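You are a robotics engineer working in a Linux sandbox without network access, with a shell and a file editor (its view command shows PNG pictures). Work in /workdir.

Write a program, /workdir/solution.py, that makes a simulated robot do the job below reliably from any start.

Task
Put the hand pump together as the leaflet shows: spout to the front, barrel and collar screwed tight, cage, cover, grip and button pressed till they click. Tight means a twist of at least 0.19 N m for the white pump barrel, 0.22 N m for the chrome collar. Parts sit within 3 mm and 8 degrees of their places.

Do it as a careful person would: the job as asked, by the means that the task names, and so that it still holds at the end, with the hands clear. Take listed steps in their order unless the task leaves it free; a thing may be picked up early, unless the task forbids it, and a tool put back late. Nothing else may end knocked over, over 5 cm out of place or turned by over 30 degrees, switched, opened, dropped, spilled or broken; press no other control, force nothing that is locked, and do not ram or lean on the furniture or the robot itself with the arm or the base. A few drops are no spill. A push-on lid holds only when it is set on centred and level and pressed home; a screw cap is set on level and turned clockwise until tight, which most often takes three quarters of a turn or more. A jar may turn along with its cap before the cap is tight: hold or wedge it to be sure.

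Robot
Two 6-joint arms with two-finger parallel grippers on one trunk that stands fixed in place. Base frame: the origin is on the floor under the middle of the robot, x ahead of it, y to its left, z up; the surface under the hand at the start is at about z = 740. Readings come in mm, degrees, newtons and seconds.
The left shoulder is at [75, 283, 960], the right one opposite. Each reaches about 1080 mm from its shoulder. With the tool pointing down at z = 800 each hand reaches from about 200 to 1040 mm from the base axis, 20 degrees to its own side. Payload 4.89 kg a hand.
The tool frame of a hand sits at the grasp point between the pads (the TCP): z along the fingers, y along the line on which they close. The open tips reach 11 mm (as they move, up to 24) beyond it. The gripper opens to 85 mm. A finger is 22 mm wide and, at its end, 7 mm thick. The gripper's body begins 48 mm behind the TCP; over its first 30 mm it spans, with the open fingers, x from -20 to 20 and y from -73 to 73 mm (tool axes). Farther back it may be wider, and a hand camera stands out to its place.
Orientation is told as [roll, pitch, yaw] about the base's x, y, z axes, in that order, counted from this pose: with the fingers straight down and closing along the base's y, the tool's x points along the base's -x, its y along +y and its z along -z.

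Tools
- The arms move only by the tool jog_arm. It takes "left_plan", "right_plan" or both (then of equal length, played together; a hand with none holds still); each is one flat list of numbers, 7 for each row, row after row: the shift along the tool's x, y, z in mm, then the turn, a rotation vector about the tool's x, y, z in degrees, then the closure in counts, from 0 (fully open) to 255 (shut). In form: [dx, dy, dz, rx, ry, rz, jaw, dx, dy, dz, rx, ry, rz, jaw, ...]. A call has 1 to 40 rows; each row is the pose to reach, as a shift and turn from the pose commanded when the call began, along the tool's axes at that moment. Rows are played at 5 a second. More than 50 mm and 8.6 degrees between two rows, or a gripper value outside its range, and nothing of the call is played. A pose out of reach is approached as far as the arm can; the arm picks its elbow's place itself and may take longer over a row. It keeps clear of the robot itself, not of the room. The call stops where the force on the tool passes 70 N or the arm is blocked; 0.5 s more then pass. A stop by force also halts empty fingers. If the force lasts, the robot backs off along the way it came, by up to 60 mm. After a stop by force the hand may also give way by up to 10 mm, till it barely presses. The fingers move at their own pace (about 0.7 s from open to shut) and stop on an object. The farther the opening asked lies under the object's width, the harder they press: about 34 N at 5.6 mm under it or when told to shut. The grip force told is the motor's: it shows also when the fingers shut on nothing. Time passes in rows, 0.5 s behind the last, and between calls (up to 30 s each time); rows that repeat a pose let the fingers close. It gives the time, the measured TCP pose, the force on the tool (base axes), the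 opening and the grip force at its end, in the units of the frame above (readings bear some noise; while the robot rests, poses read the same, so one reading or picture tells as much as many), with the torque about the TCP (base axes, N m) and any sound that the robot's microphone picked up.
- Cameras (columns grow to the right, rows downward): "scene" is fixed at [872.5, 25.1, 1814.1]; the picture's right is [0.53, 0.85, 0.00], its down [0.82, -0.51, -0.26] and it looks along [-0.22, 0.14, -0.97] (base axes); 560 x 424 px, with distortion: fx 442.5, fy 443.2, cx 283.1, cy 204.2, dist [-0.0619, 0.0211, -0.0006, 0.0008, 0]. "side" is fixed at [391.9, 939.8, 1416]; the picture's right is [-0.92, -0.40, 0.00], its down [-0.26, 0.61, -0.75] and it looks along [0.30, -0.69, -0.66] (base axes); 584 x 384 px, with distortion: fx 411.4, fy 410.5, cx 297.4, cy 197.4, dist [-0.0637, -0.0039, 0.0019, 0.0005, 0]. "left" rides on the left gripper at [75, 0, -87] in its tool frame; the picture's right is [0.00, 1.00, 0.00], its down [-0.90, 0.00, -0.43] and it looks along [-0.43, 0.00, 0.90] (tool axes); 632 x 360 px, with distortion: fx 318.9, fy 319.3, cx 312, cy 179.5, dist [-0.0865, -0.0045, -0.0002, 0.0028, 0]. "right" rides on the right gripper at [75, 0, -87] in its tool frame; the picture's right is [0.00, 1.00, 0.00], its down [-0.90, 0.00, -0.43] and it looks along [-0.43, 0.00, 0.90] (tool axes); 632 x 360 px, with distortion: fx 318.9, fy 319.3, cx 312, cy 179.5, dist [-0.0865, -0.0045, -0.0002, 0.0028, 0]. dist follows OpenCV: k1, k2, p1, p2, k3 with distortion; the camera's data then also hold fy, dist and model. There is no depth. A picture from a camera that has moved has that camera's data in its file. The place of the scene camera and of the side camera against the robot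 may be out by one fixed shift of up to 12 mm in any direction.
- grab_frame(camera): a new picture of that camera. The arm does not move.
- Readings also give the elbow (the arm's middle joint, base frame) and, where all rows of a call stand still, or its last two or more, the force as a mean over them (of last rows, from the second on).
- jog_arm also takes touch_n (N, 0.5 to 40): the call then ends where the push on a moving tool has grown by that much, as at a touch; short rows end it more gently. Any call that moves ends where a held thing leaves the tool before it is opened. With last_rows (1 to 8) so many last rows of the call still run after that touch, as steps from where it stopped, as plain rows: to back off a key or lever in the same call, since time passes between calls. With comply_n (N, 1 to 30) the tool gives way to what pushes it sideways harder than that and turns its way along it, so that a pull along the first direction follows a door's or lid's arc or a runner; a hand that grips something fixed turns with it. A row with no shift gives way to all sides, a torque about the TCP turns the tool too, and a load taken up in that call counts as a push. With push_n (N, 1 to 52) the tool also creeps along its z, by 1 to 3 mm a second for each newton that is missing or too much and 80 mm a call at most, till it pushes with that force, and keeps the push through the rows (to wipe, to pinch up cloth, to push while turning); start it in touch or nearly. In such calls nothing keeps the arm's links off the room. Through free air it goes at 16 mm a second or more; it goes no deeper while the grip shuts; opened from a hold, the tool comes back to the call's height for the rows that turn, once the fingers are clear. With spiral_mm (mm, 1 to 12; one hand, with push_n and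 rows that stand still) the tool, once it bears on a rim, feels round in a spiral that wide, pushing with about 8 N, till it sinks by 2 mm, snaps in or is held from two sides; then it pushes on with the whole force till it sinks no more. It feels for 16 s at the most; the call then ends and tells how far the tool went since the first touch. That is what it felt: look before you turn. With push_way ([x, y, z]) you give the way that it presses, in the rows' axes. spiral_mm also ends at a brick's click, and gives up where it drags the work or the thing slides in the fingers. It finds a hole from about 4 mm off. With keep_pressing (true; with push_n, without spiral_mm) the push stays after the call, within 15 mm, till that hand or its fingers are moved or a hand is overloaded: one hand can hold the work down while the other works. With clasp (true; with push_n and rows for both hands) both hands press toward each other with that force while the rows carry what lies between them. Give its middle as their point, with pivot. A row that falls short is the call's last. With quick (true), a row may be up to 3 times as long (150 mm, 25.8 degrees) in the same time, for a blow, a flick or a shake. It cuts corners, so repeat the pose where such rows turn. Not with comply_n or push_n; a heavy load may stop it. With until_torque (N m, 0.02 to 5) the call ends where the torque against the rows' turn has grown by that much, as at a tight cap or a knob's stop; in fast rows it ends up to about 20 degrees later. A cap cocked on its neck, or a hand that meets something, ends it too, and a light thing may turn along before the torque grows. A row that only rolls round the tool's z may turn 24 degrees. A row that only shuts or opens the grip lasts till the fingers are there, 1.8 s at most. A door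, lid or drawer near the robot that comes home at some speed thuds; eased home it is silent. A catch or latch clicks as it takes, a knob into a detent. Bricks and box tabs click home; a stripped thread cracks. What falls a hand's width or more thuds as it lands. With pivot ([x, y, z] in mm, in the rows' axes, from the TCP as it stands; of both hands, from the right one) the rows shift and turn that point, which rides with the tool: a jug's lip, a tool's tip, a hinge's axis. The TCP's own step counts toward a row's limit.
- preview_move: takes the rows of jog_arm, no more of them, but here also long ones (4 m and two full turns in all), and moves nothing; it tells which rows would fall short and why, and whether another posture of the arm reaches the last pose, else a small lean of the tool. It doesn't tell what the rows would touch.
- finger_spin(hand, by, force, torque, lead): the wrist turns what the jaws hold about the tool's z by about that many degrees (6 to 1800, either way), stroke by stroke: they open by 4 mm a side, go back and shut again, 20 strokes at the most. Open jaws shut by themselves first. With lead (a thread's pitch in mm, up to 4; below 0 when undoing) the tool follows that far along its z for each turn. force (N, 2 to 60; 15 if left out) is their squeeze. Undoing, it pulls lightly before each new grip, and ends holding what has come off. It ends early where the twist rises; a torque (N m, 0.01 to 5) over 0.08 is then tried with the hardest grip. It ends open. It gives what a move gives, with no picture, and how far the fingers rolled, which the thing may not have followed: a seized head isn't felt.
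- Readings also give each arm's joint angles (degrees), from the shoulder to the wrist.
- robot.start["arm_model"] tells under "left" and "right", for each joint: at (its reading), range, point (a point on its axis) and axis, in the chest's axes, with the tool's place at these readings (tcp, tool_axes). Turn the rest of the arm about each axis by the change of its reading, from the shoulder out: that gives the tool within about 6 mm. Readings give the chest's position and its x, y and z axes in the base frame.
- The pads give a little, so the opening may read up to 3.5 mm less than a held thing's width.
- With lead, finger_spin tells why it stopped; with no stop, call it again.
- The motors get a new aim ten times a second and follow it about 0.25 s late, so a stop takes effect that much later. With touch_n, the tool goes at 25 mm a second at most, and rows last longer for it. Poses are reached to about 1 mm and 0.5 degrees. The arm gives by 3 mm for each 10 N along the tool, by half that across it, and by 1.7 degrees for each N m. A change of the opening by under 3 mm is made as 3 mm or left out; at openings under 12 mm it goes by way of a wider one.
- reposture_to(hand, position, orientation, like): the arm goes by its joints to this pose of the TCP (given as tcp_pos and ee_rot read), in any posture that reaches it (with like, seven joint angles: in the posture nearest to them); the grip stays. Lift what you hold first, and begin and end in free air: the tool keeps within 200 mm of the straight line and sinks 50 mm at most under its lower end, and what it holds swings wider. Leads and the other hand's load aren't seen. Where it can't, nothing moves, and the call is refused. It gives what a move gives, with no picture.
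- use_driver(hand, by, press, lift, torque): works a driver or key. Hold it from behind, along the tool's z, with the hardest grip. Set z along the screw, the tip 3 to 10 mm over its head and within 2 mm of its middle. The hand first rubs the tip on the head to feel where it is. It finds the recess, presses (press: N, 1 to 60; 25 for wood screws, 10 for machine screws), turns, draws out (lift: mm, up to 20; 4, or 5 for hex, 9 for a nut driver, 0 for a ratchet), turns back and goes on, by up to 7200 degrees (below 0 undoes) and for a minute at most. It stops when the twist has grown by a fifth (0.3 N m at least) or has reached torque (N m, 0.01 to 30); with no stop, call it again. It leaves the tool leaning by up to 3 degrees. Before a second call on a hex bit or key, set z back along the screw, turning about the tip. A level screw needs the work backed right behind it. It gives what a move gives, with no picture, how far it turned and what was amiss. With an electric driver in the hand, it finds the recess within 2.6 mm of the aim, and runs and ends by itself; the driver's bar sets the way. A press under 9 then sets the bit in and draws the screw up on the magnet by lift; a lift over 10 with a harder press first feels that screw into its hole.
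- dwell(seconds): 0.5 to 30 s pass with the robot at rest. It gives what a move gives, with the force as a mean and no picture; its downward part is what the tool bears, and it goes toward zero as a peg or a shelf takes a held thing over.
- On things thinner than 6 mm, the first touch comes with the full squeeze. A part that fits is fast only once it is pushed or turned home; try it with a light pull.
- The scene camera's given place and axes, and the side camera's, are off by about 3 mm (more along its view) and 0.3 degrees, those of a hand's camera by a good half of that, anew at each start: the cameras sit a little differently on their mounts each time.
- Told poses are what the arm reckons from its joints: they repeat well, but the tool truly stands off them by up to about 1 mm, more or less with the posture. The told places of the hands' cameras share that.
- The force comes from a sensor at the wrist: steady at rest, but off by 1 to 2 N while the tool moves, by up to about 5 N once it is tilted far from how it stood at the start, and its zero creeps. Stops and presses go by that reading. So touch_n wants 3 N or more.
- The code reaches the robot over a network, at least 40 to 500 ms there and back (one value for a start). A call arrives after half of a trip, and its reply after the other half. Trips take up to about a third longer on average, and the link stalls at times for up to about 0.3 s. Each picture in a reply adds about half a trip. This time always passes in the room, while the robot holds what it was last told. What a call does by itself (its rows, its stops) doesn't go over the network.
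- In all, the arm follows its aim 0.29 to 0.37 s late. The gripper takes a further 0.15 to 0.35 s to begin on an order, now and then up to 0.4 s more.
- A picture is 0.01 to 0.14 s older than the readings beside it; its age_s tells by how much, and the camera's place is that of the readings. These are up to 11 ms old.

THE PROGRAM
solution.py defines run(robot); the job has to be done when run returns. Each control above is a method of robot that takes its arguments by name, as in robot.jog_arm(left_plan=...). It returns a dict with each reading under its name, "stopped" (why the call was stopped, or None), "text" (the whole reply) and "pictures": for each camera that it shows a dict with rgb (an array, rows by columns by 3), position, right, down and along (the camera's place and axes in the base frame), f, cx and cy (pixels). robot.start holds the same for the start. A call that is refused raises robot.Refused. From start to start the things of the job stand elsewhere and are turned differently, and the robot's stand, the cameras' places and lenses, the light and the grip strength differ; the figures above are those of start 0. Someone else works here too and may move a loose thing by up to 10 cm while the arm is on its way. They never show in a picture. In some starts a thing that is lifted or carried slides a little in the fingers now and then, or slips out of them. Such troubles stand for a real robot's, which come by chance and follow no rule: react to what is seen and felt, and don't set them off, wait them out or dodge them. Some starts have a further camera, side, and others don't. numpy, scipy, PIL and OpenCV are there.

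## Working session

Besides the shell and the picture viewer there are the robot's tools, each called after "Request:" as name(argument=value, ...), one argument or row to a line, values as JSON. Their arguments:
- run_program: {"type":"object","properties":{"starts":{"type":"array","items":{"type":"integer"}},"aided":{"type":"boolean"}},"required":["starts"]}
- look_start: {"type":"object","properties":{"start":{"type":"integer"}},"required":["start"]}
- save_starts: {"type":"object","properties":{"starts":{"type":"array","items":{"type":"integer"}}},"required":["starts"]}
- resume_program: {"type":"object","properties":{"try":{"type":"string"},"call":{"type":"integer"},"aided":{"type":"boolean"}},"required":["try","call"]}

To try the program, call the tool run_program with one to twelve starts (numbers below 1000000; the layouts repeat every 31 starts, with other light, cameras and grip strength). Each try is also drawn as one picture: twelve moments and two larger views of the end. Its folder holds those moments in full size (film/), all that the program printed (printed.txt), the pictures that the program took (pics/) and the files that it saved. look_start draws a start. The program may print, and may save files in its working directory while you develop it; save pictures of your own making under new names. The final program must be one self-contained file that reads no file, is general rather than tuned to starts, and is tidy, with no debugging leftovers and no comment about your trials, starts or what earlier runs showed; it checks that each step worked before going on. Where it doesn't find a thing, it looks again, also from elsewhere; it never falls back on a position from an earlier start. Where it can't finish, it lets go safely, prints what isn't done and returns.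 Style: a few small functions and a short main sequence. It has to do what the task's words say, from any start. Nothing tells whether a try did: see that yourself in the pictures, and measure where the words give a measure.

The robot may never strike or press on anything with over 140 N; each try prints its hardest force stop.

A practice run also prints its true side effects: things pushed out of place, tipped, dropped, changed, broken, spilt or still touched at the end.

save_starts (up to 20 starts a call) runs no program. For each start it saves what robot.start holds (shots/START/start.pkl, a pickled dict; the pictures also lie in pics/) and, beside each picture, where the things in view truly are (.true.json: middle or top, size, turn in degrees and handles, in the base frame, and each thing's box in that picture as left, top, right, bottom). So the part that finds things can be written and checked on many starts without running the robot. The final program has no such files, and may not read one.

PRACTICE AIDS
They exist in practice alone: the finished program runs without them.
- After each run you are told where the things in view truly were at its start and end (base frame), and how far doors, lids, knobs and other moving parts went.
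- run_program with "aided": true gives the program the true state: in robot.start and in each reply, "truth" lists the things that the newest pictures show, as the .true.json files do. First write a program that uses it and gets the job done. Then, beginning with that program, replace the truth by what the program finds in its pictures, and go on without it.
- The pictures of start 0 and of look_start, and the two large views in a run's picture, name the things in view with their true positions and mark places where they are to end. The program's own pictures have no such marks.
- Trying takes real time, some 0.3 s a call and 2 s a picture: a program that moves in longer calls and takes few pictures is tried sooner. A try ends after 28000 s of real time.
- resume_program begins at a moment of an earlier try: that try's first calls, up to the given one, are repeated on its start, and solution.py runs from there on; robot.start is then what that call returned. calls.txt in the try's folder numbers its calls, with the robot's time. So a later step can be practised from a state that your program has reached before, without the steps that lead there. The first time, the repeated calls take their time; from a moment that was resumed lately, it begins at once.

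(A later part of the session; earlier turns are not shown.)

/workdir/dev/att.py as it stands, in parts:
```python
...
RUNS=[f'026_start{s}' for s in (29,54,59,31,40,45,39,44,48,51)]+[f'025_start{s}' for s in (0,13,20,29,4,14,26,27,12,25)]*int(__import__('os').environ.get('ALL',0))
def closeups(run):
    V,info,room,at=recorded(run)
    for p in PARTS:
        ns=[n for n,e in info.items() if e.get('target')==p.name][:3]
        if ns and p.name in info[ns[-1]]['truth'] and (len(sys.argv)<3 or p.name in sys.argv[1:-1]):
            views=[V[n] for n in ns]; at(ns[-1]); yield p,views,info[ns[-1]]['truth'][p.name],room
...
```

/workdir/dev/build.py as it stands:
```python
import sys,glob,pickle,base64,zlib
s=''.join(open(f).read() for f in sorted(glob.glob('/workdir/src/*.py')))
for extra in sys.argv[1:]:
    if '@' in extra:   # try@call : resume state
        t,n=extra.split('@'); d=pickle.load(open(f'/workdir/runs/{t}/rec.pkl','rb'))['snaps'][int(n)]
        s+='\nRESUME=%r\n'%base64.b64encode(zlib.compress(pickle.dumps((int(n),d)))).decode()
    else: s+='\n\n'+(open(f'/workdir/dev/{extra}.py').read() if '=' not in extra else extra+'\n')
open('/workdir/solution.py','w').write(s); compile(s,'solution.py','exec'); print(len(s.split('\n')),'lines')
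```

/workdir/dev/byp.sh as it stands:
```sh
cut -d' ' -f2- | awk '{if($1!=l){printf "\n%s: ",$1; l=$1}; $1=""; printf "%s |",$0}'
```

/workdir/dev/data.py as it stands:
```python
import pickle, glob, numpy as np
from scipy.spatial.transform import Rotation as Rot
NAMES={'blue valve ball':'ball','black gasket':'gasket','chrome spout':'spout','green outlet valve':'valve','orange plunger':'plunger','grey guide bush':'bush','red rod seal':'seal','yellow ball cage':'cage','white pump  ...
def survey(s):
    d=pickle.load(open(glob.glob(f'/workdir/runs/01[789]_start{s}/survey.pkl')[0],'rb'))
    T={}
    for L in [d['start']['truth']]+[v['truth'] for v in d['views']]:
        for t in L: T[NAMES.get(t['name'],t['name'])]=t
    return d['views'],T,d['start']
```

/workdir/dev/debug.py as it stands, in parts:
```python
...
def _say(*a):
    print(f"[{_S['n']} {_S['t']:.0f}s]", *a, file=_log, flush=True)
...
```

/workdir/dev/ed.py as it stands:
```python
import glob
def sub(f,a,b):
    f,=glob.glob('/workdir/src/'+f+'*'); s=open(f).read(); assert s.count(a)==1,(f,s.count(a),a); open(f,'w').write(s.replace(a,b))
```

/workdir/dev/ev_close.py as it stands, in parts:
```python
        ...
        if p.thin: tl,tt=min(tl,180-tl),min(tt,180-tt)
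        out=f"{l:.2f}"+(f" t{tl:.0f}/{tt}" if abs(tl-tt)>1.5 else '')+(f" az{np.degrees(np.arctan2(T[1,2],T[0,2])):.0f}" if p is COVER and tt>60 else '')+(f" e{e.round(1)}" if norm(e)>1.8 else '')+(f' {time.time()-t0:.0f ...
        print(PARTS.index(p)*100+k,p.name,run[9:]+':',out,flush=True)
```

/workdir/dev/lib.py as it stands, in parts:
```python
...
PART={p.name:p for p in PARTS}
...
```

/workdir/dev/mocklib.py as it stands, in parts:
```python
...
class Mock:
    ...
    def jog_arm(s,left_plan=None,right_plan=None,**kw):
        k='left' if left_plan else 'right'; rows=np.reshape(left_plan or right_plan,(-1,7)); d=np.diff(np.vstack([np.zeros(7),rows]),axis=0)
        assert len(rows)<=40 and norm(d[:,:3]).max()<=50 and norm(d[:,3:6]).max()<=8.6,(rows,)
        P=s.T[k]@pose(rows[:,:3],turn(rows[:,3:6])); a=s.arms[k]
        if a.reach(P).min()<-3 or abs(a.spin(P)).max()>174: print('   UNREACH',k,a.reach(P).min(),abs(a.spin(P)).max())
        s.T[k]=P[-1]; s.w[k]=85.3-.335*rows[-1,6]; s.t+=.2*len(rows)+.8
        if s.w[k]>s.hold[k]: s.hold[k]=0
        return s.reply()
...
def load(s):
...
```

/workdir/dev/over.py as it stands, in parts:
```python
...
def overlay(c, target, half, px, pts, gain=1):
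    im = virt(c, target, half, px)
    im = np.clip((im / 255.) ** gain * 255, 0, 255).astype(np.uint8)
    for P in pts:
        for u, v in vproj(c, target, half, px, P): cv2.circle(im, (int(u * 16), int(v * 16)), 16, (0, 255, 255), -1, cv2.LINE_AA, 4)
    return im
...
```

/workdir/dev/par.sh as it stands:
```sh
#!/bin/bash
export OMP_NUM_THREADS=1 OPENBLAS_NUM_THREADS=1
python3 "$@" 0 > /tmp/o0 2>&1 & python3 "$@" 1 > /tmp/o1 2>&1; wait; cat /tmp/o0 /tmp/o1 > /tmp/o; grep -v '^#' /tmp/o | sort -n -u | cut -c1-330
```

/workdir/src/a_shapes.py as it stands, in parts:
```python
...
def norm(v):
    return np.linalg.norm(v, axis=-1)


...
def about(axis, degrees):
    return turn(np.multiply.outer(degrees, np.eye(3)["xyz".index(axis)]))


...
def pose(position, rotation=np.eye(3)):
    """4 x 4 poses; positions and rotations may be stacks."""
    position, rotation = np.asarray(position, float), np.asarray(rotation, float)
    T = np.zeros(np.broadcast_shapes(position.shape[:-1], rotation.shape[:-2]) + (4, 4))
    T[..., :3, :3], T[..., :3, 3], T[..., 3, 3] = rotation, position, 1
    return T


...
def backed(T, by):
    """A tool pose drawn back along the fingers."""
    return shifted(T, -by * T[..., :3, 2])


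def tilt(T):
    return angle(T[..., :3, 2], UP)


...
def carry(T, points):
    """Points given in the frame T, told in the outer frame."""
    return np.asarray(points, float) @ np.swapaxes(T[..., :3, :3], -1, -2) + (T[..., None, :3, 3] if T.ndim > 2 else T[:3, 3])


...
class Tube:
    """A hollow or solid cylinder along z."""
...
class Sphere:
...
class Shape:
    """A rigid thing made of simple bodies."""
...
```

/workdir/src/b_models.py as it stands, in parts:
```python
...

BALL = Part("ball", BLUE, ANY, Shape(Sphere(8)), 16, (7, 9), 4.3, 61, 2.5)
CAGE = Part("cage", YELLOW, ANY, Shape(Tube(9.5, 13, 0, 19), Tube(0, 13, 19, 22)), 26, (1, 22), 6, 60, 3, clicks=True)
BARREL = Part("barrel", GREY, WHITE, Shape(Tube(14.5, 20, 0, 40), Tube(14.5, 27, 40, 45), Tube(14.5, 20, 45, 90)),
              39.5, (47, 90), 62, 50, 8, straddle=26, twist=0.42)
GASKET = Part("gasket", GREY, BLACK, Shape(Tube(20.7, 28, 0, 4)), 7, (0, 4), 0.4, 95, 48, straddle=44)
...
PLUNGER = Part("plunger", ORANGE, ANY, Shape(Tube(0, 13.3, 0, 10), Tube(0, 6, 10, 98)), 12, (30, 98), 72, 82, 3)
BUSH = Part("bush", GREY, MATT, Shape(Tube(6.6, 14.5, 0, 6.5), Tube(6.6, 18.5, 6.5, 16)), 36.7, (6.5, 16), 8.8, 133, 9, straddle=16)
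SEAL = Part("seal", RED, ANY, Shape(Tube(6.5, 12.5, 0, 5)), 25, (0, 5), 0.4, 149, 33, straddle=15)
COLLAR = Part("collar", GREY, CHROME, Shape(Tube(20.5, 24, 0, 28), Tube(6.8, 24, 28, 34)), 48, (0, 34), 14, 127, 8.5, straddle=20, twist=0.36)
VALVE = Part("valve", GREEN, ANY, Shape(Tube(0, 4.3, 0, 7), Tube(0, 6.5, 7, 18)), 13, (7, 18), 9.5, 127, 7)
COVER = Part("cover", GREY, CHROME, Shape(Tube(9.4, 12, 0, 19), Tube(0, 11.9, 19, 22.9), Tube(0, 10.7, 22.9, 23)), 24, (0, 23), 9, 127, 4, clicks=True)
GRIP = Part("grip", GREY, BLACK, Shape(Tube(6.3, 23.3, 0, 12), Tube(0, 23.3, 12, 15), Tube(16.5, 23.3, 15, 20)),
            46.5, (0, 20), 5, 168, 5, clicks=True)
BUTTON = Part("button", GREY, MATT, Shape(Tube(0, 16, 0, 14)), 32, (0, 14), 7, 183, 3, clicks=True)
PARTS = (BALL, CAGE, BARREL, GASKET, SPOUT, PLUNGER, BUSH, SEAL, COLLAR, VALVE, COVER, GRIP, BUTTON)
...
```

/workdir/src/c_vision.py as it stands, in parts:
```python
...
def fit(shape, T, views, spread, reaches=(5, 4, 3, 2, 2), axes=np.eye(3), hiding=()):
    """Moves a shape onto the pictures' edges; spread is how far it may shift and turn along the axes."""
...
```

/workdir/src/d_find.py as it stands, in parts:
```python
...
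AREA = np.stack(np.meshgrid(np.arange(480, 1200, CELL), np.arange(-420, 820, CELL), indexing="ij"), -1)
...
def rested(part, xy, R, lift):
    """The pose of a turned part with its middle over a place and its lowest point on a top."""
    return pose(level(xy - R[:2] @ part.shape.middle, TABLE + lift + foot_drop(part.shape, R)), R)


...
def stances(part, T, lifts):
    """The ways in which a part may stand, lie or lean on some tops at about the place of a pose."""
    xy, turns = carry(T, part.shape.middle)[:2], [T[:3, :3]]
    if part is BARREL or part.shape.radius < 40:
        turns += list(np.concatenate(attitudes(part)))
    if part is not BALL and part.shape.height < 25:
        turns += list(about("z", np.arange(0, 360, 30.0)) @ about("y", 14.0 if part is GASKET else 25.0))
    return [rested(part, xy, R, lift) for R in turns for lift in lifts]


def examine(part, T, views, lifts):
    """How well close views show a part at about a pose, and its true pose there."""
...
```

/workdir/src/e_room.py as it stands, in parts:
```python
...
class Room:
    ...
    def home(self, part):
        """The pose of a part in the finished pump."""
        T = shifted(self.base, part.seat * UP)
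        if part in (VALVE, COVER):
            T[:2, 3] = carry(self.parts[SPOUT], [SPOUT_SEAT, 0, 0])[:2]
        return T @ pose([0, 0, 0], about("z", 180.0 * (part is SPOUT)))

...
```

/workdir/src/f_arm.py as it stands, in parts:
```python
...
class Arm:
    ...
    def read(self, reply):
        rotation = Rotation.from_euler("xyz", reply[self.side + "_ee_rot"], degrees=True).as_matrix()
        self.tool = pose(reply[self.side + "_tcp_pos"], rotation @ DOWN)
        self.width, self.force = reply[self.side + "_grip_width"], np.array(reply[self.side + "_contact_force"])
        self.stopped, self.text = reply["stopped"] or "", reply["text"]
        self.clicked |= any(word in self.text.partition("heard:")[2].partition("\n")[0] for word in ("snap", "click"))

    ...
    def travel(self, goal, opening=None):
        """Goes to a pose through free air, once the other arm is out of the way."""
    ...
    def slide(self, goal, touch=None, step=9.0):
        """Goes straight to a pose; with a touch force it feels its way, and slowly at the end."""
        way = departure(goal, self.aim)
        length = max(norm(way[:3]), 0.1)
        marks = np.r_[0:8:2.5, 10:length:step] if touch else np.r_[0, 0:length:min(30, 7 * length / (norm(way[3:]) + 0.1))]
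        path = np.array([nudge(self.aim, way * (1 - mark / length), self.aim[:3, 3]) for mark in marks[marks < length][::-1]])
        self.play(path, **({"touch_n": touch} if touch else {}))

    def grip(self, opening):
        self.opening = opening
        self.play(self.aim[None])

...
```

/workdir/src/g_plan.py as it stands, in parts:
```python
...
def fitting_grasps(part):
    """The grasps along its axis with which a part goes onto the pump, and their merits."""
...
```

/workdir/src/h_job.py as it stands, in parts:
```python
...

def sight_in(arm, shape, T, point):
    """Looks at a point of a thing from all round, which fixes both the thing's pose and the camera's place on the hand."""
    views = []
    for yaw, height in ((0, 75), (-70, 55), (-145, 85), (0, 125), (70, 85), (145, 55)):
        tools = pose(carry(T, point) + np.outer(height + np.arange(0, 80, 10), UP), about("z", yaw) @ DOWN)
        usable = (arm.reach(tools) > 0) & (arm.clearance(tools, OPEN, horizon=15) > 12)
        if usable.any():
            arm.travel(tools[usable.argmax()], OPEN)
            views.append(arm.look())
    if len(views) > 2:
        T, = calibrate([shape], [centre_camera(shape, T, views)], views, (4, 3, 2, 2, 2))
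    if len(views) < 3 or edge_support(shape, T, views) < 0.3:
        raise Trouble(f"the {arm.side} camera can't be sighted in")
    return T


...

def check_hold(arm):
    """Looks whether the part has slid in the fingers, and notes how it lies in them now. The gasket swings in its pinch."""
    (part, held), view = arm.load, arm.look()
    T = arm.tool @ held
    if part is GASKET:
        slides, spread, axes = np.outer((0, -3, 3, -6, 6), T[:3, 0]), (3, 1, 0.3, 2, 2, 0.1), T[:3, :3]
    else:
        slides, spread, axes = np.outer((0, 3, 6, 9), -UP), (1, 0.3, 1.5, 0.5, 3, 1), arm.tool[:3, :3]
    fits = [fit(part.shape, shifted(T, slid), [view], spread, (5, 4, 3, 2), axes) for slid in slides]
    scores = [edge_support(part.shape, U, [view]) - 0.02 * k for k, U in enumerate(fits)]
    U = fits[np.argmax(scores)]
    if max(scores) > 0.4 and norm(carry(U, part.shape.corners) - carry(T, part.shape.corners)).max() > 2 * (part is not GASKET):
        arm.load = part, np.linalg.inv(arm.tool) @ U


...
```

View /tmp/s.png

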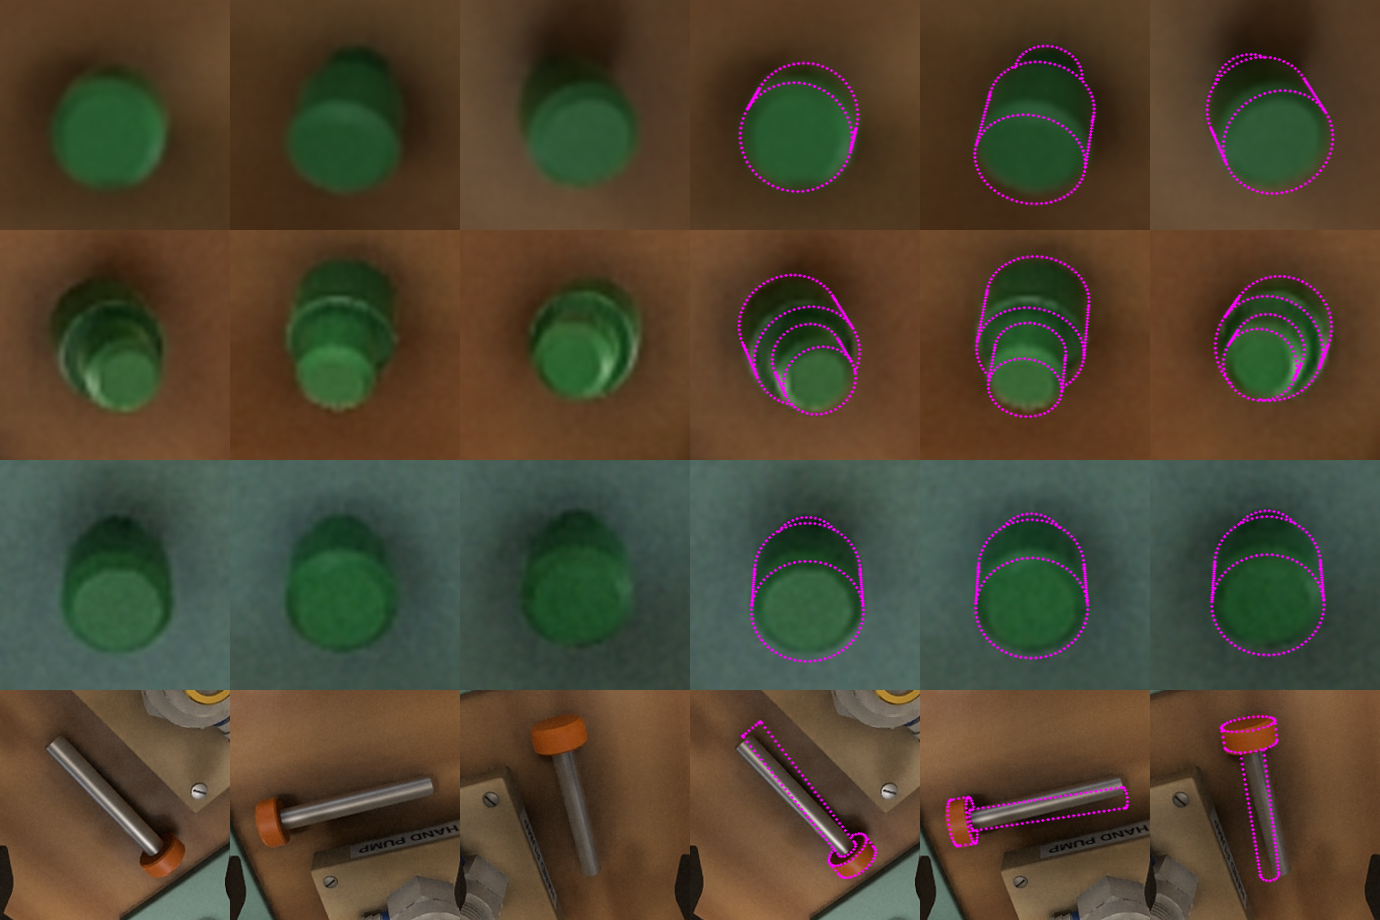

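```bash
cd /workdir && cat > /tmp/a.py <<'E'
import sys; sys.path[:0]=['/workdir/dev']; half=int(sys.argv[1]); sys.argv=['x','','0']
from att import *
M={'valve':(lambda a,b,c,d,e,f:Shape(Tube(0,a,0,b),Tube(0,c,b,d),Tube(0,e,d,f)),[4.3,7,6.4,16.6,5.3,17.6]),
   'button':(lambda a,b,c:Shape(Tube(0,a,c,b)),[16,14,0.]),
   'bush':(lambda a,b,c,d,e:Shape(Tube(a,b,0,c),Tube(a,d,c,e)),[6.6,14.5,6.5,18.5,16]),
   'cage':(lambda a,b,c:Shape(Tube(9.5,a,0,b),Tube(0,a,b,c)),[13,19,22]),
   'seal':(lambda a,b,c:Shape(Tube(a,b,0,c)),[6.5,12.5,5]),
   'gasket':(lambda a,b,c:Shape(Tube(a,b,0,c)),[20.7,28,4]),
   'collar':(lambda a,b,c,d:Shape(Tube(20.5,a,0,d),Tube(b,a,d,c)),[24,6.8,34,28]),
   'cover':(lambda a,b,c,d,e,f:Shape(Tube(a,b,0,c),Tube(0,b-.1,c,d),Tube(0,e,d,f)),[9.4,12,19,22,10.7,23]),
   'grip':(lambda a,b,c,d:Shape(Tube(6.3,a,0,12),Tube(0,a,12,b),Tube(c,a,b,d)),[23.3,15,16.5,20]),
   'ball':(lambda a:Shape(Sphere(a)),[8.])}
for k,(name,(f,x)) in list(enumerate(M.items()))[half::2]:
    sys.argv[1]=name; data=[]
    for run in RUNS[:10]:
        for p,views,t,room in closeups(run):
            c=np.array(t['centre'])
            if norm(carry(room.parts[p],p.shape.middle)-c)>15: continue
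            if t['tilt'] in (0,180) or p is BALL:
                R=np.eye(3) if t['tilt']<90 or p is BALL else about('x',180.); lift=8*round((c[2]-p.shape.height/2-740)/8)
                data.append((views,fit(p.shape,rested(p,c[:2],R,lift),views,(3,3,.01,.001,.001,1),(4,3,2,2))))
            else: data.append((views,examine(p,room.parts[p],views,[0,8])[1]))
    def sc(x):
        sh=f(*x); return np.mean([np.mean([v.overlay(sh,T,np.zeros((1,3)))[0] for v in views]) for views,T in data])
    x=np.array(x,float); s0=best=sc(x)
    for step in (.5,.5,.25,.25):
        for i in range(len(x)):
            for d in (step,-step):
                y=x.copy(); y[i]+=d; s=sc(y)
                if s>best+1e-3: best,x=s,y; break
    print(k,name,round(s0,3),round(best,3),x,flush=True)
E
time dev/par.sh /tmp/a.py
```

```text
0 valve 0.681 0.687 [ 4.3   7.    6.65 16.1   5.05 17.6 ]
1 button 0.546 0.586 [15.5 13.5 -0.5]
2 bush 0.697 0.717 [ 6.6 14.   7.  18.5 15.5]
3 cage 0.855 0.882 [13.25 19.   20.75]
4 seal 0.833 0.845 [ 6.75 12.5   4.5 ]
5 gasket 0.869 0.887 [20.7 28.   3. ]
6 collar 0.684 0.697 [23.75  6.8  33.75 27.  ]
7 cover 0.669 0.678 [ 8.9  11.75 19.   21.5  10.45 23.  ]
8 grip 0.778 0.792 [23.55 15.   16.5  19.25]
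9 ball 0.864 0.871 [7.75]
real	0m26.467s
user	0m42.383s
sys	0m1.202s
```

```bash
cd /workdir && cat > /tmp/a.py <<'E'
import sys; sys.path[:0]=['/workdir/dev']
from lib import *
for r in sorted(glob.glob('/workdir/runs/02[3456]_*')):
    r=r.split('/')[-1]
    if r[:3]=='024' and r[9:] not in ('8','9','14'): continue
    d=pickle.load(open(f'/workdir/runs/{r}/rec.pkl','rb'))['views']
    for a,b in zip(d,d[1:]):
        for k in a['truth']:
            if k in PART and norm(np.subtract(a['truth'][k]['centre'],b['truth'][k]['centre']))>15 and (r[:3]!='023' or b['by'] in('look_at','pick','survey','sight_in') and a['by']!='check_hold'):
                print(r,k,a['truth'][k]['centre'],b['truth'][k]['centre'],a['n'],a['by'],a.get('target'),a['tool'][:3,3].round(),'->',b['n'],b['by'],b.get('target'),b['side'],b['tool'][:3,3].round())
E
python3 /tmp/a.py
```

```text
Traceback (most recent call last):
  File "/tmp/a.py", line 6, in <module>
    d=pickle.load(open(f'/workdir/runs/{r}/rec.pkl','rb'))['views']
                  ~~~~^^^^^^^^^^^^^^^^^^^^^^^^^^^^^^^^^^^
FileNotFoundError: [Errno 2] No such file or directory: '/workdir/runs/023_start2/rec.pkl'
```

```bash
cd /workdir && sed -i "s/glob.glob('\/workdir\/runs\/02\[3456\]_\*')/glob.glob('\/workdir\/runs\/02[3456]_*\/rec.pkl')/; s/r=r.split('\/')\[-1\]/r=r.split('\/')[-2]/" /tmp/a.py && python3 /tmp/a.py; ls runs/01[789]*/survey.pkl | wc -l;  ls runs/02*/rec.pkl | wc -l
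```

```text
025_start26 button [812.0, 21.0, 760.0] [759.0, 8.0, 755.0] 96 look_at grip [672. 411. 821.] -> 98 look_at button left [811.  21. 826.]
026_start31 collar [774.0, 70.0, 765.0] [761.0, 43.0, 765.0] 47 sight_in None [ 594. -131.  815.] -> 50 look_at ball left [737. 128. 819.]
026_start40 barrel [697.0, 236.0, 785.0] [653.0, 325.0, 785.0] 34 sight_in None [796. 182. 840.] -> 37 sight_in None right [ 652. -170.  835.]
026_start54 barrel [717.0, 468.0, 785.0] [754.0, 512.0, 785.0] 61 look_at cage [613.  38. 830.] -> 63 look_at barrel left [716. 467. 855.]
026_start59 collar [824.0, 120.0, 765.0] [786.0, 88.0, 765.0] 99 look_at seal [891. 241. 812.] -> 101 look_at collar left [823. 120. 835.]
31
33
```

```bash
cd /workdir && cat > /tmp/a.py <<'E'
import sys; sys.path[:0]=['/workdir/dev']
from lib import *
d=pickle.load(open(f'/workdir/runs/023_start0/rec.pkl','rb'))['views']; last=None
for e in d:
    x=[(k,e['truth'][k]['centre'],e['truth'][k]['yaw']) for k in ('spout','barrel','collar','gasket') if k in e['truth'] and e['truth'][k]['centre'][2]>800]
    if x!=last: print(e['n'],e['by'],x); last=x
E
python3 /tmp/a.py; grep -v '   \. ' runs/023_start0/log.txt | sed -n '/INSTALL spout/,/INSTALL cover/p' | cut -c1-200; grep 'fin ' runs/023_start0/log.txt | cut -c1-330
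```

```text
3 survey []
89 check_hold [('barrel', [725.0, 377.0, 819.0], 177.0)]
95 look_at []
105 check_hold [('barrel', [744.0, 230.0, 889.0], 162.0)]
116 look_at [('barrel', [744.0, 230.0, 835.0], 163.0)]
142 check_hold [('barrel', [744.0, 230.0, 835.0], 163.0), ('gasket', [741.0, 230.0, 908.0], -16.0)]
152 look_at [('barrel', [744.0, 230.0, 835.0], 163.0), ('gasket', [744.0, 231.0, 837.0], -17.0)]
163 check_hold [('spout', [709.0, 230.0, 920.0], -90.0), ('barrel', [744.0, 230.0, 835.0], 163.0), ('gasket', [744.0, 231.0, 837.0], -17.0)]
173 look_at [('spout', [709.0, 230.0, 857.0], -91.0), ('barrel', [744.0, 230.0, 835.0], 163.0), ('gasket', [744.0, 231.0, 837.0], -17.0)]
243 check_hold [('spout', [709.0, 230.0, 857.0], -91.0), ('barrel', [744.0, 230.0, 835.0], 163.0), ('collar', [744.0, 230.0, 959.0], -76.0), ('gasket', [744.0, 231.0, 837.0], -17.0)]
254 look_at [('spout', [710.0, 230.0, 857.0], -92.0), ('barrel', [744.0, 230.0, 835.0], 163.0), ('collar', [744.0, 230.0, 884.0], -89.0), ('gasket', [744.0, 231.0, 837.0], -17.0)]
328 check_hold [('spout', [710.0, 231.0, 857.0], -92.0), ('barrel', [744.0, 230.0, 835.0], 163.0), ('collar', [744.0, 230.0, 884.0], -90.0), ('gasket', [744.0, 231.0, 837.0], -17.0)]
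380 check_hold [('spout', [710.0, 231.0, 857.0], -92.0), ('barrel', [744.0, 230.0, 835.0], 163.0), ('collar', [744.0, 230.0, 884.0], -89.0), ('gasket', [744.0, 231.0, 837.0], -17.0)]
406 check_hold [('spout', [710.0, 230.0, 857.0], -91.0), ('barrel', [744.0, 230.0, 835.0], 164.0), ('collar', [744.0, 230.0, 884.0], -88.0), ('gasket', [744.0, 231.0, 837.0], -16.0)]
432 check_hold [('spout', [710.0, 228.0, 857.0], -87.0), ('barrel', [744.0, 230.0, 835.0], 168.0), ('collar', [744.0, 230.0, 884.0], -84.0), ('gasket', [744.0, 231.0, 837.0], -12.0)]
[150 398s] ==== INSTALL spout last jog_arm
[154 406s]   settle spout at [685.8 622.3 758. ] tilt 0.0 err [ 0.8 -0.7 -0. ] true tilt 0 like 0.51
[154 406s] located spout at [685.8 622.3 758. ] tilt 0.0 err [ 0.8 -0.7 -0. ] true tilt 0
[154 406s] pick left spout lean 0 tool tilt 0 [ 0.   0.  29.7]
[157 416s]   settle spout at [685.6 622.4 758. ] tilt 0.0 err [ 0.6 -0.6 -0. ] true tilt 0 like 0.55
[161 424s] seat spout
[163 430s]   hold spout at [708.3 229.1 919.8] tilt 0.1 err [-0.7 -0.9 -0.2] true tilt 0 changed [0. 0. 0. 0. 0. 0.]
[165 436s] seated spout [-0.5 -0.1  0.2]
[171 448s] PUSHED spout -0.0780709478613062 clicked False
[171 448s] ==== INSTALL plunger last jog_arm
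[175 456s]   settle plunger at [577.8  35.3 789. ] tilt 0.0 err [-0.2 -0.7 -0. ] true tilt 0 like 0.53
[175 456s] located plunger at [577.8  35.3 789. ] tilt 0.0 err [-0.2 -0.7 -0. ] true tilt 0
[175 456s] pick left plunger lean 0 tool tilt 0 [ 0.   0.  96.3]
[177 460s]   settle plunger at [577.8  35.3 789. ] tilt 0.0 err [-0.2 -0.7 -0. ] true tilt 0 like 0.66
[181 468s] seat plunger
[183 471s]   hold plunger at [745.9 228.9 950.8] tilt 0.1 err [ 0.9 -0.1 -0.2] true tilt 0 changed [0. 0. 0. 0. 0. 0.]
[185 478s] seated plunger [ 0.8 -0.4  0. ]
[191 488s] PUSHED plunger -0.13266561719649417 clicked False
[191 488s] ==== INSTALL bush last jog_arm
[195 496s]   settle bush at [765.7 -78.  756. ] tilt 0.0 err [-0.3 -1.  -0. ] true tilt 0 like 0.58
[195 496s] located bush at [765.7 -78.  756. ] tilt 0.0 err [-0.3 -1.  -0. ] true tilt 0
[195 496s] pick left bush lean 0 tool tilt 0 [ 0.   0.  31.6]
[197 501s]   settle bush at [765.7 -78.  756. ] tilt 0.0 err [-0.3 -1.  -0. ] true tilt 0 like 0.61
[201 509s] seat bush
[203 512s]   hold bush at [746.5 229.5 948.6] tilt 1.2 err [ 1.5 -0.5 -2.4] true tilt 0 changed [-2.1  0.1  2.3  0.  -1.1  0. ]
[205 518s] seated bush [ 0.8  0.1 -2.1]
[211 531s] PUSHED bush 0.05806000244001552 clicked False
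[211 531s] ==== INSTALL seal last jog_arm
[215 538s]   settle seal at [880.9 104.  750.5] tilt 0.0 err [-0.1 -1.   0.5] true tilt 0 like 0.83
[215 538s] located seal at [880.9 104.  750.5] tilt 0.0 err [-0.1 -1.   0.5] true tilt 0
[215 538s] pick left seal lean 0 tool tilt 0 [ 0.   0.  24.3]
[217 541s]   settle seal at [880.9 104.  750.5] tilt 0.0 err [-0.1 -1.   0.5] true tilt 0 like 0.84
[221 549s] seat seal
[223 552s]   hold seal at [743.8 229.2 943.7] tilt 0.2 err [-0.2 -0.8  0.7] true tilt 0 changed [0. 0. 0. 0. 0. 0.]
[225 556s] seated seal [-0.7 -0.4 29.8]
[231 567s] PUSHED seal 0.23847960314435568 clicked False
[231 567s] ==== INSTALL collar last jog_arm
[235 574s]   settle collar at [777.7  64.7 765. ] tilt 0.0 err [-0.3 -1.3 -0. ] true tilt 0 like 0.64
[235 574s] located collar at [777.7  64.7 765. ] tilt 0.0 err [-0.3 -1.3 -0. ] true tilt 0
[235 574s] pick left collar lean 0 tool tilt 0 [ 0.   0.  35.2]
[237 579s]   settle collar at [777.6  64.8 765. ] tilt 0.0 err [-0.4 -1.2 -0. ] true tilt 0 like 0.68
[241 587s] seat collar
[243 590s]   hold collar at [744.3 229.  958.7] tilt 0.1 err [ 0.3 -1.  -0.3] true tilt 0 changed [0. 0. 0. 0. 0. 0.]
[245 596s] seated collar [-0.4 -0.2  6. ]
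[245 596s] tighten collar
[252 702s] PUSHED collar 0.08004387595428852 clicked False
[252 702s] ==== INSTALL valve last jog_arm
[256 710s]   settle valve at [924.9 128.3 749. ] tilt 0.0 err [-0.1 -0.7 -0. ] true tilt 0 like 0.54
[256 710s] located valve at [924.9 128.3 749. ] tilt 0.0 err [-0.1 -0.7 -0. ] true tilt 0
[256 710s] pick left valve lean 0 tool tilt 0 [-6.8  1.8 33.8]
[258 714s]   settle valve at [924.8 128.4 749. ] tilt 0.0 err [-0.2 -0.6 -0. ] true tilt 0 like 0.56
[262 722s] seat valve
[264 726s]   hold valve at [689.6 229.5 903.3] tilt 1.9 err [ 0.6 -0.5 -2.7] true tilt 0 changed [-0.1  0.   2.5 -0.   1.9  0. ]
[266 730s] seated valve [-0.3  0.2  3.8]
[272 739s] PUSHED valve -0.13266561719638048 clicked False
[272 739s] ==== INSTALL cover last jog_arm
[108 292s]      . fin l 0 {'by': 1500, 'force': 30, 'torque': 0.42, 'lead': 2} [743.4 228.9 875.5] [  -0.2    0.1 -159.7] F [-0.3 -0.2  0.3] w 58.1 0.0  fingers rolled: 1060.0
[109 316s]      . fin l 0 {'by': 1500, 'force': 30, 'torque': 0.42, 'lead': 2} [743.1 229.3 875.7] [ 0.1  0.1 -2.7] F [-0.5 -0.9  0. ] w 58.1 0.1 the twist at the wrist rose to the torque asked for fingers rolled: 9.0
[246 666s]      . fin l 0 {'by': 1500, 'force': 30, 'torque': 0.36, 'lead': 2} [743.7 229.  903.6] [   0.1   -0.4 -160.3] F [ 0.  -1.5  0. ] w 69.7 0.1  fingers rolled: 1060.0
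[247 690s]      . fin l 0 {'by': 1500, 'force': 30, 'torque': 0.36, 'lead': 2} [743.9 229.2 903.7] [ -0.1   0.2 -13.7] F [ 0.2 -0.7  0.3] w 69.7 0.2 the twist at the wrist rose to the torque asked for fingers rolled: 19.0
```

```bash
cd /workdir; grep -h 'touch_n\|push_n' runs/023_start0/log.txt | cut -c1-210 | sed 's/      \. jog//; s/the push on the tool//' | awk 'NR<12 || NR>26' | head -48; grep '====' runs/023_start0/log.txt | cut -c1-50 | tr '\n' ' '
```

```text
[42 88s] l 6 {'touch_n': 4} [737.7 134.3 768.7] [ -0.2  -0.1 -89.9] F [ 0.  -0.5  0.3] w 26.5 0.1 
[48 100s] l 7 {'touch_n': 5} [737.5 229.  829.5] [ 0.1 -0.4  0. ] F [-0.1 -0.1  0.7] w 15.9 24.4 stopped in row 7 (left hand): the force on the tool changed by as much as was asked; the commanded pos
[53 108s] l 6 {'touch_n': 7} [745.3 229.6 840.5] [-0.1  0.1  0. ] F [ 0.1 -0.7  5.8] w 0.0 24.3 
[62 129s] l 6 {'touch_n': 4} [625.7   2.2 777.7] [ -0.2  -0.2 -15.1] F [-0.3 -0.2  0.3] w 37.3 0.0 
[68 141s] l 9 {'touch_n': 5} [744.5 229.1 831.5] [ 0.2 -0.2 -0.1] F [ 0.  -0.6  1.4] w 25.9 32.9 stopped in row 9 (left hand): the force on the tool changed by as much as was asked; the commanded pos
[73 149s] l 6 {'touch_n': 7} [744.7 228.8 847.1] [-0.2  0.1  0.4] F [-0.4 -0.9  1.7] w 0.0 24.0 stopped in row 6 (left hand): the force on the tool changed by as much as was asked; the commanded pose
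[74 151s] l 8 {'push_n': 22} [744.4 228.9 845.5] [-0.2  0.   0.4] F [-6.1  0.5 22.6] w 0.0 23.7  heard: snap
[76 154s] l 2 {'touch_n': 7} [744.4 228.9 845.9] [ 0.1  0.3 -0.1] F [-1.2 -0.8  3.9] w 0.0 24.2 stopped in row 2 (left hand): the force on the tool changed by as much as was asked; the commanded pose
[85 175s] l 6 {'touch_n': 4} [672.5 344.1 776.1] [ -0.4  46.8 -32.6] F [ 2.4 -0.1  0. ] w 50.8 0.0 
[91 189s] l 5 {'touch_n': 4} [711.2 377.1 812.9] [ -0.1 -52.5  -3.7] F [-3.4 -1.2  0.8] w 40.0 33.2 stopped in row 5 (left hand): the force on the tool changed by as much as was asked; the commanded 
[101 211s] l 6 {'touch_n': 4} [725.6 376.  824.6] [-0.1  0.  14.9] F [-0.3 -0.4  0.2] w 50.8 0.0 
[210 529s] l 17 {'touch_n': 7} [744.6 229.1 913.3] [-0.1  0.2  0.1] F [ 0.1 -1.2  0.7] w 16.5 0.0 stopped in row 17 (left hand): the force on the tool changed by as much as was asked; the commanded p
[219 546s] l 6 {'touch_n': 4} [880.6 103.7 770.7] [-0.2  0.1 30. ] F [-0.4 -0.6  0.8] w 36.5 0.2 
[225 556s] l 13 {'touch_n': 5} [744.8 228.9 942.7] [0.  0.2 0.4] F [-0.3 -1.2  0.4] w 23.5 25.0 stopped in row 4 (left hand): the force on the tool changed by as much as was asked; the commanded pose
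[230 565s] l 12 {'touch_n': 7} [744.4 228.8 918.5] [0.  0.2 0.4] F [-0.2 -1.3  1.5] w 15.1 0.1 stopped in row 12 (left hand): the force on the tool changed by as much as was asked; the commanded pose
[239 583s] l 6 {'touch_n': 4} [777.5  64.3 783.4] [ -0.1   0.  -14.9] F [ 0.2 -1.1  1.2] w 59.1 0.1 
[245 596s] l 19 {'touch_n': 5} [744.6 229.1 908.6] [-0.1  0.1  0. ] F [-0.6 -0.9  1.4] w 46.4 32.5 stopped in row 17 (left hand): the force on the tool changed by as much as was asked; the commanded 
[251 700s] l 19 {'touch_n': 7} [744.4 229.4 925.2] [0.  0.  0.3] F [ 0.3 -1.5  1.3] w 20.0 0.1 stopped in row 19 (left hand): the force on the tool changed by as much as was asked; the commanded pose
[260 719s] l 6 {'touch_n': 4} [918.  130.  773.2] [  0.2   0.1 -15.3] F [ 0.1 -0.8  0.9] w 23.5 0.0 
[266 730s] l 6 {'touch_n': 5} [681.1 229.3 906.3] [ 0.  -1.7  0.1] F [-1.1 -0.9  1.4] w 12.7 20.2 stopped in row 6 (left hand): the force on the tool changed by as much as was asked; the commanded po
[271 738s] l 6 {'touch_n': 7} [690.  229.1 908.9] [0.  0.  0.1] F [-0.2 -0.7  1.4] w 0.0 27.1 stopped in row 6 (left hand): the force on the tool changed by as much as was asked; the commanded pose n
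[281 770s] r 6 {'touch_n': 4} [ 678.9 -156.2  767.8] [ -0.9 -31.6  -8.5] F [ 0.2 -1.2  1.7] w 35.1 0.0 
[287 782s] r 5 {'touch_n': 4} [658.3  -8.4 773.6] [  0.3  52.7 -35.4] F [ 1.5 -1.6 -2.6] w 22.7 33.4 stopped in row 5 (right hand): the force on the tool changed by as much as was asked; the commande
[298 808s] l 6 {'touch_n': 4} [652.6  -3.2 776.9] [-12.   -6.1 -14.5] F [ 0.1 -1.   0.6] w 35.1 0.0 
[304 822s] l 5 {'touch_n': 4} [706.9 626.2 768. ] [ 0.1  0.1 17.4] F [ 0.1 -0.8  2.2] w 22.7 32.8 stopped in row 5 (left hand): the force on the tool changed by as much as was asked; the commanded po
[314 840s] l 6 {'touch_n': 4} [705.4 626.3 772.8] [ 0.   0.  30.3] F [-0.1 -0.3  1.1] w 35.6 0.1 
[320 851s] l 9 {'touch_n': 5} [690.1 229.2 917.5] [0.  0.2 0. ] F [ 0.1 -1.3  1.9] w 23.2 33.2 stopped in row 4 (left hand): the force on the tool changed by as much as was asked; the commanded pose 
[321 868s] l 2 {'push_n': 10, 'spiral_mm': 3} [688.8 229.5 916.7] [-0.3 -0.4  0.7] F [ 1.1 -5.4  7.1] w 22.7 33.0 
[322 870s] l 8 {'touch_n': 5} [688.2 230.6 917. ] [-0.5 -0.4  0.2] F [ 0.9 -2.4  3.1] w 22.7 32.4 stopped in row 3 (left hand): the force on the tool changed by as much as was asked; the commanded po
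[323 887s] l 2 {'push_n': 10, 'spiral_mm': 4} [693.9 233.2 916.7] [-0.1  0.8 -0.2] F [-3.3  4.6  8.9] w 22.7 32.3 
[324 889s] l 8 {'touch_n': 5} [693.6 232.1 916.9] [-0.5  0.5 -0.2] F [ 0.2 -0.1  2.6] w 22.7 32.4 stopped in row 4 (left hand): the force on the tool changed by as much as was asked; the commanded po
[325 906s] l 2 {'push_n': 10, 'spiral_mm': 5} [690.2 232.2 919.2] [-0.5  0.2 -0.7] F [2.2 1.6 7.7] w 22.7 32.5 
[330 916s] l 5 {'touch_n': 4} [707.6 626.3 771.7] [-0.1 -0.1 17.7] F [-0.4 -0.4  1.2] w 22.7 32.9 stopped in row 5 (left hand): the force on the tool changed by as much as was asked; the commanded po
[340 935s] l 6 {'touch_n': 4} [700.9 624.8 772.8] [-0.2  0.  29.9] F [-0.3 -0.4  1.1] w 35.1 0.0 
[346 946s] l 9 {'touch_n': 5} [689.4 229.1 917.5] [0.  0.2 0. ] F [ 0.  -0.9  1.6] w 23.2 32.8 stopped in row 4 (left hand): the force on the tool changed by as much as was asked; the commanded pose 
[347 963s] l 2 {'push_n': 10, 'spiral_mm': 3} [689.3 227.1 917. ] [ 0.  -0.4  0. ] F [ 3.3 -0.5  7.4] w 22.7 33.0 
[348 965s] l 8 {'touch_n': 5} [689.1 226.9 917.1] [ 0.  -0.3  0. ] F [ 1.1 -0.8  2.4] w 22.7 32.9 stopped in row 3 (left hand): the force on the tool changed by as much as was asked; the commanded po
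[349 982s] l 2 {'push_n': 10, 'spiral_mm': 4} [690.7 222.9 916.6] [0.  0.5 0.6] F [ 1.6 -2.4  7.7] w 22.7 32.6 
[350 984s] l 8 {'touch_n': 5} [690.6 222.5 916.7] [0.1 0.8 0.6] F [-0.1 -1.2  2.4] w 22.7 32.5 stopped in row 4 (left hand): the force on the tool changed by as much as was asked; the commanded pose 
[351 1001s] l 2 {'push_n': 10, 'spiral_mm': 5} [686.6 225.4 916.5] [0.1 1.6 1.1] F [-6.5 -4.8  9.9] w 23.2 32.6 
[356 1011s] l 5 {'touch_n': 4} [709.1 625.9 771.7] [ 0.  -0.1 17.4] F [ 0.4 -1.   1.3] w 23.2 33.1 stopped in row 5 (left hand): the force on the tool changed by as much as was asked; the commanded p
[366 1029s] l 6 {'touch_n': 4} [704.9 625.7 773.2] [ 0.  0. 30.] F [ 0.5 -0.8  0.9] w 35.1 0.1 
[372 1040s] l 9 {'touch_n': 5} [689.6 228.7 917.8] [-0.1  0.   0.2] F [ 0.2 -0.7  1.7] w 23.2 32.9 stopped in row 4 (left hand): the force on the tool changed by as much as was asked; the commanded p
[373 1057s] l 2 {'push_n': 10, 'spiral_mm': 3} [686.5 230.3 917.3] [-0.4 -0.9  0.1] F [ 2.4 -4.   8.9] w 23.2 32.6 
[374 1059s] l 8 {'touch_n': 5} [686.  230.4 917.7] [-0.2 -0.6  0.1] F [ 1.9 -2.5  2.9] w 23.2 33.5 stopped in row 3 (left hand): the force on the tool changed by as much as was asked; the commanded p
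[375 1076s] l 2 {'push_n': 10, 'spiral_mm': 4} [675.8 231.  914.7] [-0.2  0.1 -0.4] F [ 2.1 -3.1  6.5] w 22.7 33.6 
[376 1077s] l 7 {'touch_n': 5} [674.7 231.7 911.5] [-0.1  0.4 -0.4] F [ 0.3 -1.1  1.1] w 22.7 33.1 stopped in row 1 (left hand): the force on the tool changed by as much as was asked; the commanded p
[377 1082s] l 2 {'push_n': 10, 'spiral_mm': 5} [669.7 231.6 899.5] [-0.1  0.4 -0.4] F [ 0.9 -1.2  1. ] w 22.7 33.2 stopped in row 2 (left hand): it sank and bears again, or is held from two sides; th
[34 70s] ==== INSTALL ball last grab_frame [54 109s] ==== INSTALL cage last jog_arm [77 156s] ==== INSTALL barrel last jog_arm [114 326s] ==== INSTALL gasket last jog_arm [150 398s] ==== INSTALL spout last jog_arm [171 448s] ==== INSTALL plunger last jog_arm [191 488s] ==== INSTALL bush last jog_arm [211 531s] ==== INSTALL seal last jog_arm [231 567s] ==== INSTALL collar last jog_arm [252 702s] ==== INSTALL valve last jog_arm [272 739s] ==== INSTALL cover last jog_arm [332 920s] ==== INSTALL cover last jog_arm [358 1014s] ==== INSTALL cover last jog_arm [384 1095s] ==== INSTALL cover last jog_arm [410 1189s] ==== INSTALL cover last jog_arm 
```

```bash
cd /workdir && cat > dev/t_torque.py <<'E'

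def install(arms, part):
    if part is not GASKET: return
    arm = arms[0]; room = arm.room
    T = room.home(BARREL) @ fitting_grasps(BARREL)[0][0]
    arm.travel(backed(T, 50), 52); arm.slide(T); arm.grip(20)
    def step(d):
        r = arm.robot.jog_arm(left_plan=[0, 0, 0, 0, 0, d, 200] * 3)
        _say('step', d, np.round(r['left_ee_rot'][2], 1), 'tz %.3f' % r['left_ft_torque'][2], r['text'].partition('heard')[2][:30])
        return r
    for d in [-2] * 6 + [2] * 26:
        if 'crack' in step(d)['text']: break
    raise SystemExit
E
python3 dev/build.py debug 023_start0@114 t_torque
```

```text
1602 lines
```

Request:
resume_program(
  try="023_start0",
  call=114,
  aided=true,
)

```text
start 0: the program ran to its end; ended at 379 s after 35 calls; force stops 0; side effects: hp barrel is still touched; picture: runs/027_start0/film.png
truly, at the start (base frame, mm): blue valve ball middle [738.0, 129.0, 748.0], turned 131.0 degrees; black gasket middle [678.0, 129.0, 748.0], turned -75.0 degrees; chrome spout middle [685.0, 623.0, 758.0], turned 79.0 degrees; green outlet valve middle [925.0, 129.0, 749.0], turned 128.0 degrees; orange plunger middle [578.0, 36.0, 789.0], turned -95.0 degrees; grey guide bush middle [766.0, -77.0, 756.0], turned -173.0 degrees; red rod seal middle [881.0, 105.0, 750.0], turned 71.0 degrees; yellow ball cage middle [626.0, 3.0, 759.0], turned 95.0 degrees; white pump barrel middle [647.0, 361.0, 767.0], turned -32.0 degrees; chrome valve cover middle [691.0, -155.0, 752.0], turned -5.0 degrees; chrome collar middle [774.0, 70.0, 765.0], turned -90.0 degrees; black ribbed grip middle [712.0, 475.0, 750.0], turned 137.0 degrees; grey grip button middle [779.0, -10.0, 763.0], turned -90.0 degrees; hand pump leaflet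 middle [893.0, 464.0, 873.0], turned -89.0 degrees; small draining board middle [744.0, -5.0, 750.0], turned -90.0 degrees
truly, at the end (base frame, mm): blue valve ball middle [744.0, 230.0, 809.0], turned -138.0 degrees; black gasket middle [678.0, 129.0, 748.0], turned -75.0 degrees; chrome spout middle [685.0, 623.0, 758.0], turned 79.0 degrees; green outlet valve middle [925.0, 129.0, 749.0], turned 128.0 degrees; orange plunger middle [578.0, 36.0, 789.0], turned -95.0 degrees; grey guide bush middle [766.0, -77.0, 756.0], turned -173.0 degrees; red rod seal middle [881.0, 105.0, 750.0], turned 71.0 degrees; yellow ball cage middle [744.0, 230.0, 811.0], turned 110.0 degrees; white pump barrel middle [744.0, 230.0, 835.0], turned 163.0 degrees; chrome valve cover middle [691.0, -155.0, 752.0], turned -5.0 degrees; chrome collar middle [774.0, 70.0, 765.0], turned -90.0 degrees; black ribbed grip middle [712.0, 475.0, 750.0], turned 137.0 degrees; grey grip button middle [779.0, -10.0, 763.0], turned -90.0 degrees; small draining board middle [744.0, -5.0, 750.0], turned -90.0 degrees; hand pump leaflet middle [893.0, 464.0, 873.0], turned -89.0 degrees
```

```bash
cd /workdir && grep step runs/027_start0/log.txt | cut -d' ' -f4- | tr '\n' ';'; grep 'jog' runs/027_start0/log.txt | sed -n '3,5p;36p' | cut -c1-150
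```

```text
-2 1.3 tz -0.320 ;-2 3.5 tz -0.330 ;-2 5.5 tz -0.340 ;-2 7.6 tz -0.300 ;-2 9.7 tz -0.270 ;-2 11.5 tz -0.250 ;2 10.5 tz 0.290 ;2 8.8 tz 0.300 ;2 6.8 tz 0.350 ;2 4.8 tz 0.340 ;2 2.7 tz 0.330 ;2 0.6 tz 0.350 ;2 -0.9 tz 0.610 ;2 -2.8 tz 0.650 ;2 -4.5 tz 0.860 ;2 -6.7 tz 0.870 ;2 -8.8 tz 0.630 ;2 -10.8 tz 0.600 ;2 -12.9 tz 0.590 ;2 -15.1 tz 0.520 ;2 -17.0 tz 0.490 ;2 -19.1 tz 0.450 ;2 -21.1 tz 0.360 ;2 -23.2 tz 0.340 ;2 -25.3 tz 0.290 ;2 -27.5 tz 0.270 ;2 -29.6 tz 0.250 ;2 -30.8 tz 0.590 ;2 -32.8 tz 0.670 ;2 -34.5 tz 0.800 ;2 -36.7 tz 0.760 ;2 -38.8 tz 0.630 ;[117 330s]      . jog l 1  [744.5 229.1 874.5] [ 0.1  0.  -0.1] F [-0.7 -1.2  0.6] w 38.9 33.9 
[118 332s]      . jog l 3  [744.5 229.1 874.5] [0.1 0.  1.3] F [-0.1  0.1 -0.4] w 38.9 34.4 
[119 333s]      . jog l 3  [744.5 229.1 874.5] [0.1 0.  3.5] F [ 0.3 -0.6  0.2] w 38.9 34.2 
```

```bash
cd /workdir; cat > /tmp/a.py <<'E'
exec(open('/workdir/dev/ed.py').read())
sub('b_','Shape(Tube(0, 4.3, 0, 7), Tube(0, 6.5, 7, 18)), 13, (7, 18)','Shape(Tube(0, 4.3, 0, 7), Tube(0, 6.5, 7, 16.1), Tube(0, 5.1, 16.1, 17.6)), 13, (7, 17)')
sub('b_','Shape(Tube(0, 16, 0, 14))','Shape(Tube(0, 15.7, 0, 13.6))')
sub('b_','Shape(Tube(6.6, 14.5, 0, 6.5), Tube(6.6, 18.5, 6.5, 16))','Shape(Tube(6.6, 14.2, 0, 6.8), Tube(6.6, 18.5, 6.8, 15.6))')
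sub('b_','Shape(Tube(9.5, 13, 0, 19), Tube(0, 13, 19, 22))','Shape(Tube(9.5, 13.1, 0, 19), Tube(0, 13.1, 19, 21.3))')
sub('b_','Shape(Tube(9.4, 12, 0, 19), Tube(0, 11.9, 19, 22.9), Tube(0, 10.7, 22.9, 23))','Shape(Tube(9, 11.9, 0, 19), Tube(0, 11.8, 19, 21.6), Tube(0, 10.5, 21.6, 23))')
sub('b_','Sphere(8)','Sphere(7.9)')
sub('b_','twist=0.42','twist=0.45'); sub('b_','twist=0.36','twist=0.45')
sub('d_','''    xy, turns = carry(T, part.shape.middle)[:2], [T[:3, :3]]
''','''    xy, turns = carry(T, part.shape.middle)[:2], list(about("z", [0.0, -3, 3, -6, 6]) @ T[:3, :3])
''')
E
python3 /tmp/a.py; cat > /tmp/b.py <<'E'
import sys; sys.path[:0]=['/workdir/dev']
from att import *
G=[GASKET,BUSH,COLLAR,COVER,GRIP,BUTTON,BARREL]
for k,run in list(enumerate(RUNS))[int(sys.argv[-1])::2]:
    for p,views,t,room in closeups(run):
        c=np.array(t['centre']); point=carry(room.parts[p],p.shape.middle)
        lifts=np.unique(room.tops[norm(AREA-point[:2])<p.shape.radius+4])
        l,T=examine(p,room.parts[p],views,lifts); e=carry(T,p.shape.middle)-c
        if p in G and norm(point-c)<15:
            r=sorted([(examine(q,pose(point-q.shape.middle),views,lifts)[0],q.name) for q in G if q is not p])[-1]; out=f'{l:.2f}>{r[0]:.2f}{r[1][:3]}'
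        elif norm(point-c)>15: out=f'EMPTY {l:.2f}'
        else:
            tl=tilt(T)*(p is not BALL); tt=t['tilt']*(p is not BALL)
            out=f'{l:.2f}'+(f" t{tl:.0f}/{tt}" if abs(tl-tt)>1.5 else '')+(f" e{e.round(1)}" if norm(e)>1.8 else '')
        print(PARTS.index(p)*100+k,p.name,out,flush=True)
E
time ALL=1 dev/par.sh /tmp/b.py | sh dev/byp.sh
```

```text
Still running in the background as job /tmp/bash_jobs.1000/658e62cd95ab (pid 1615).
```

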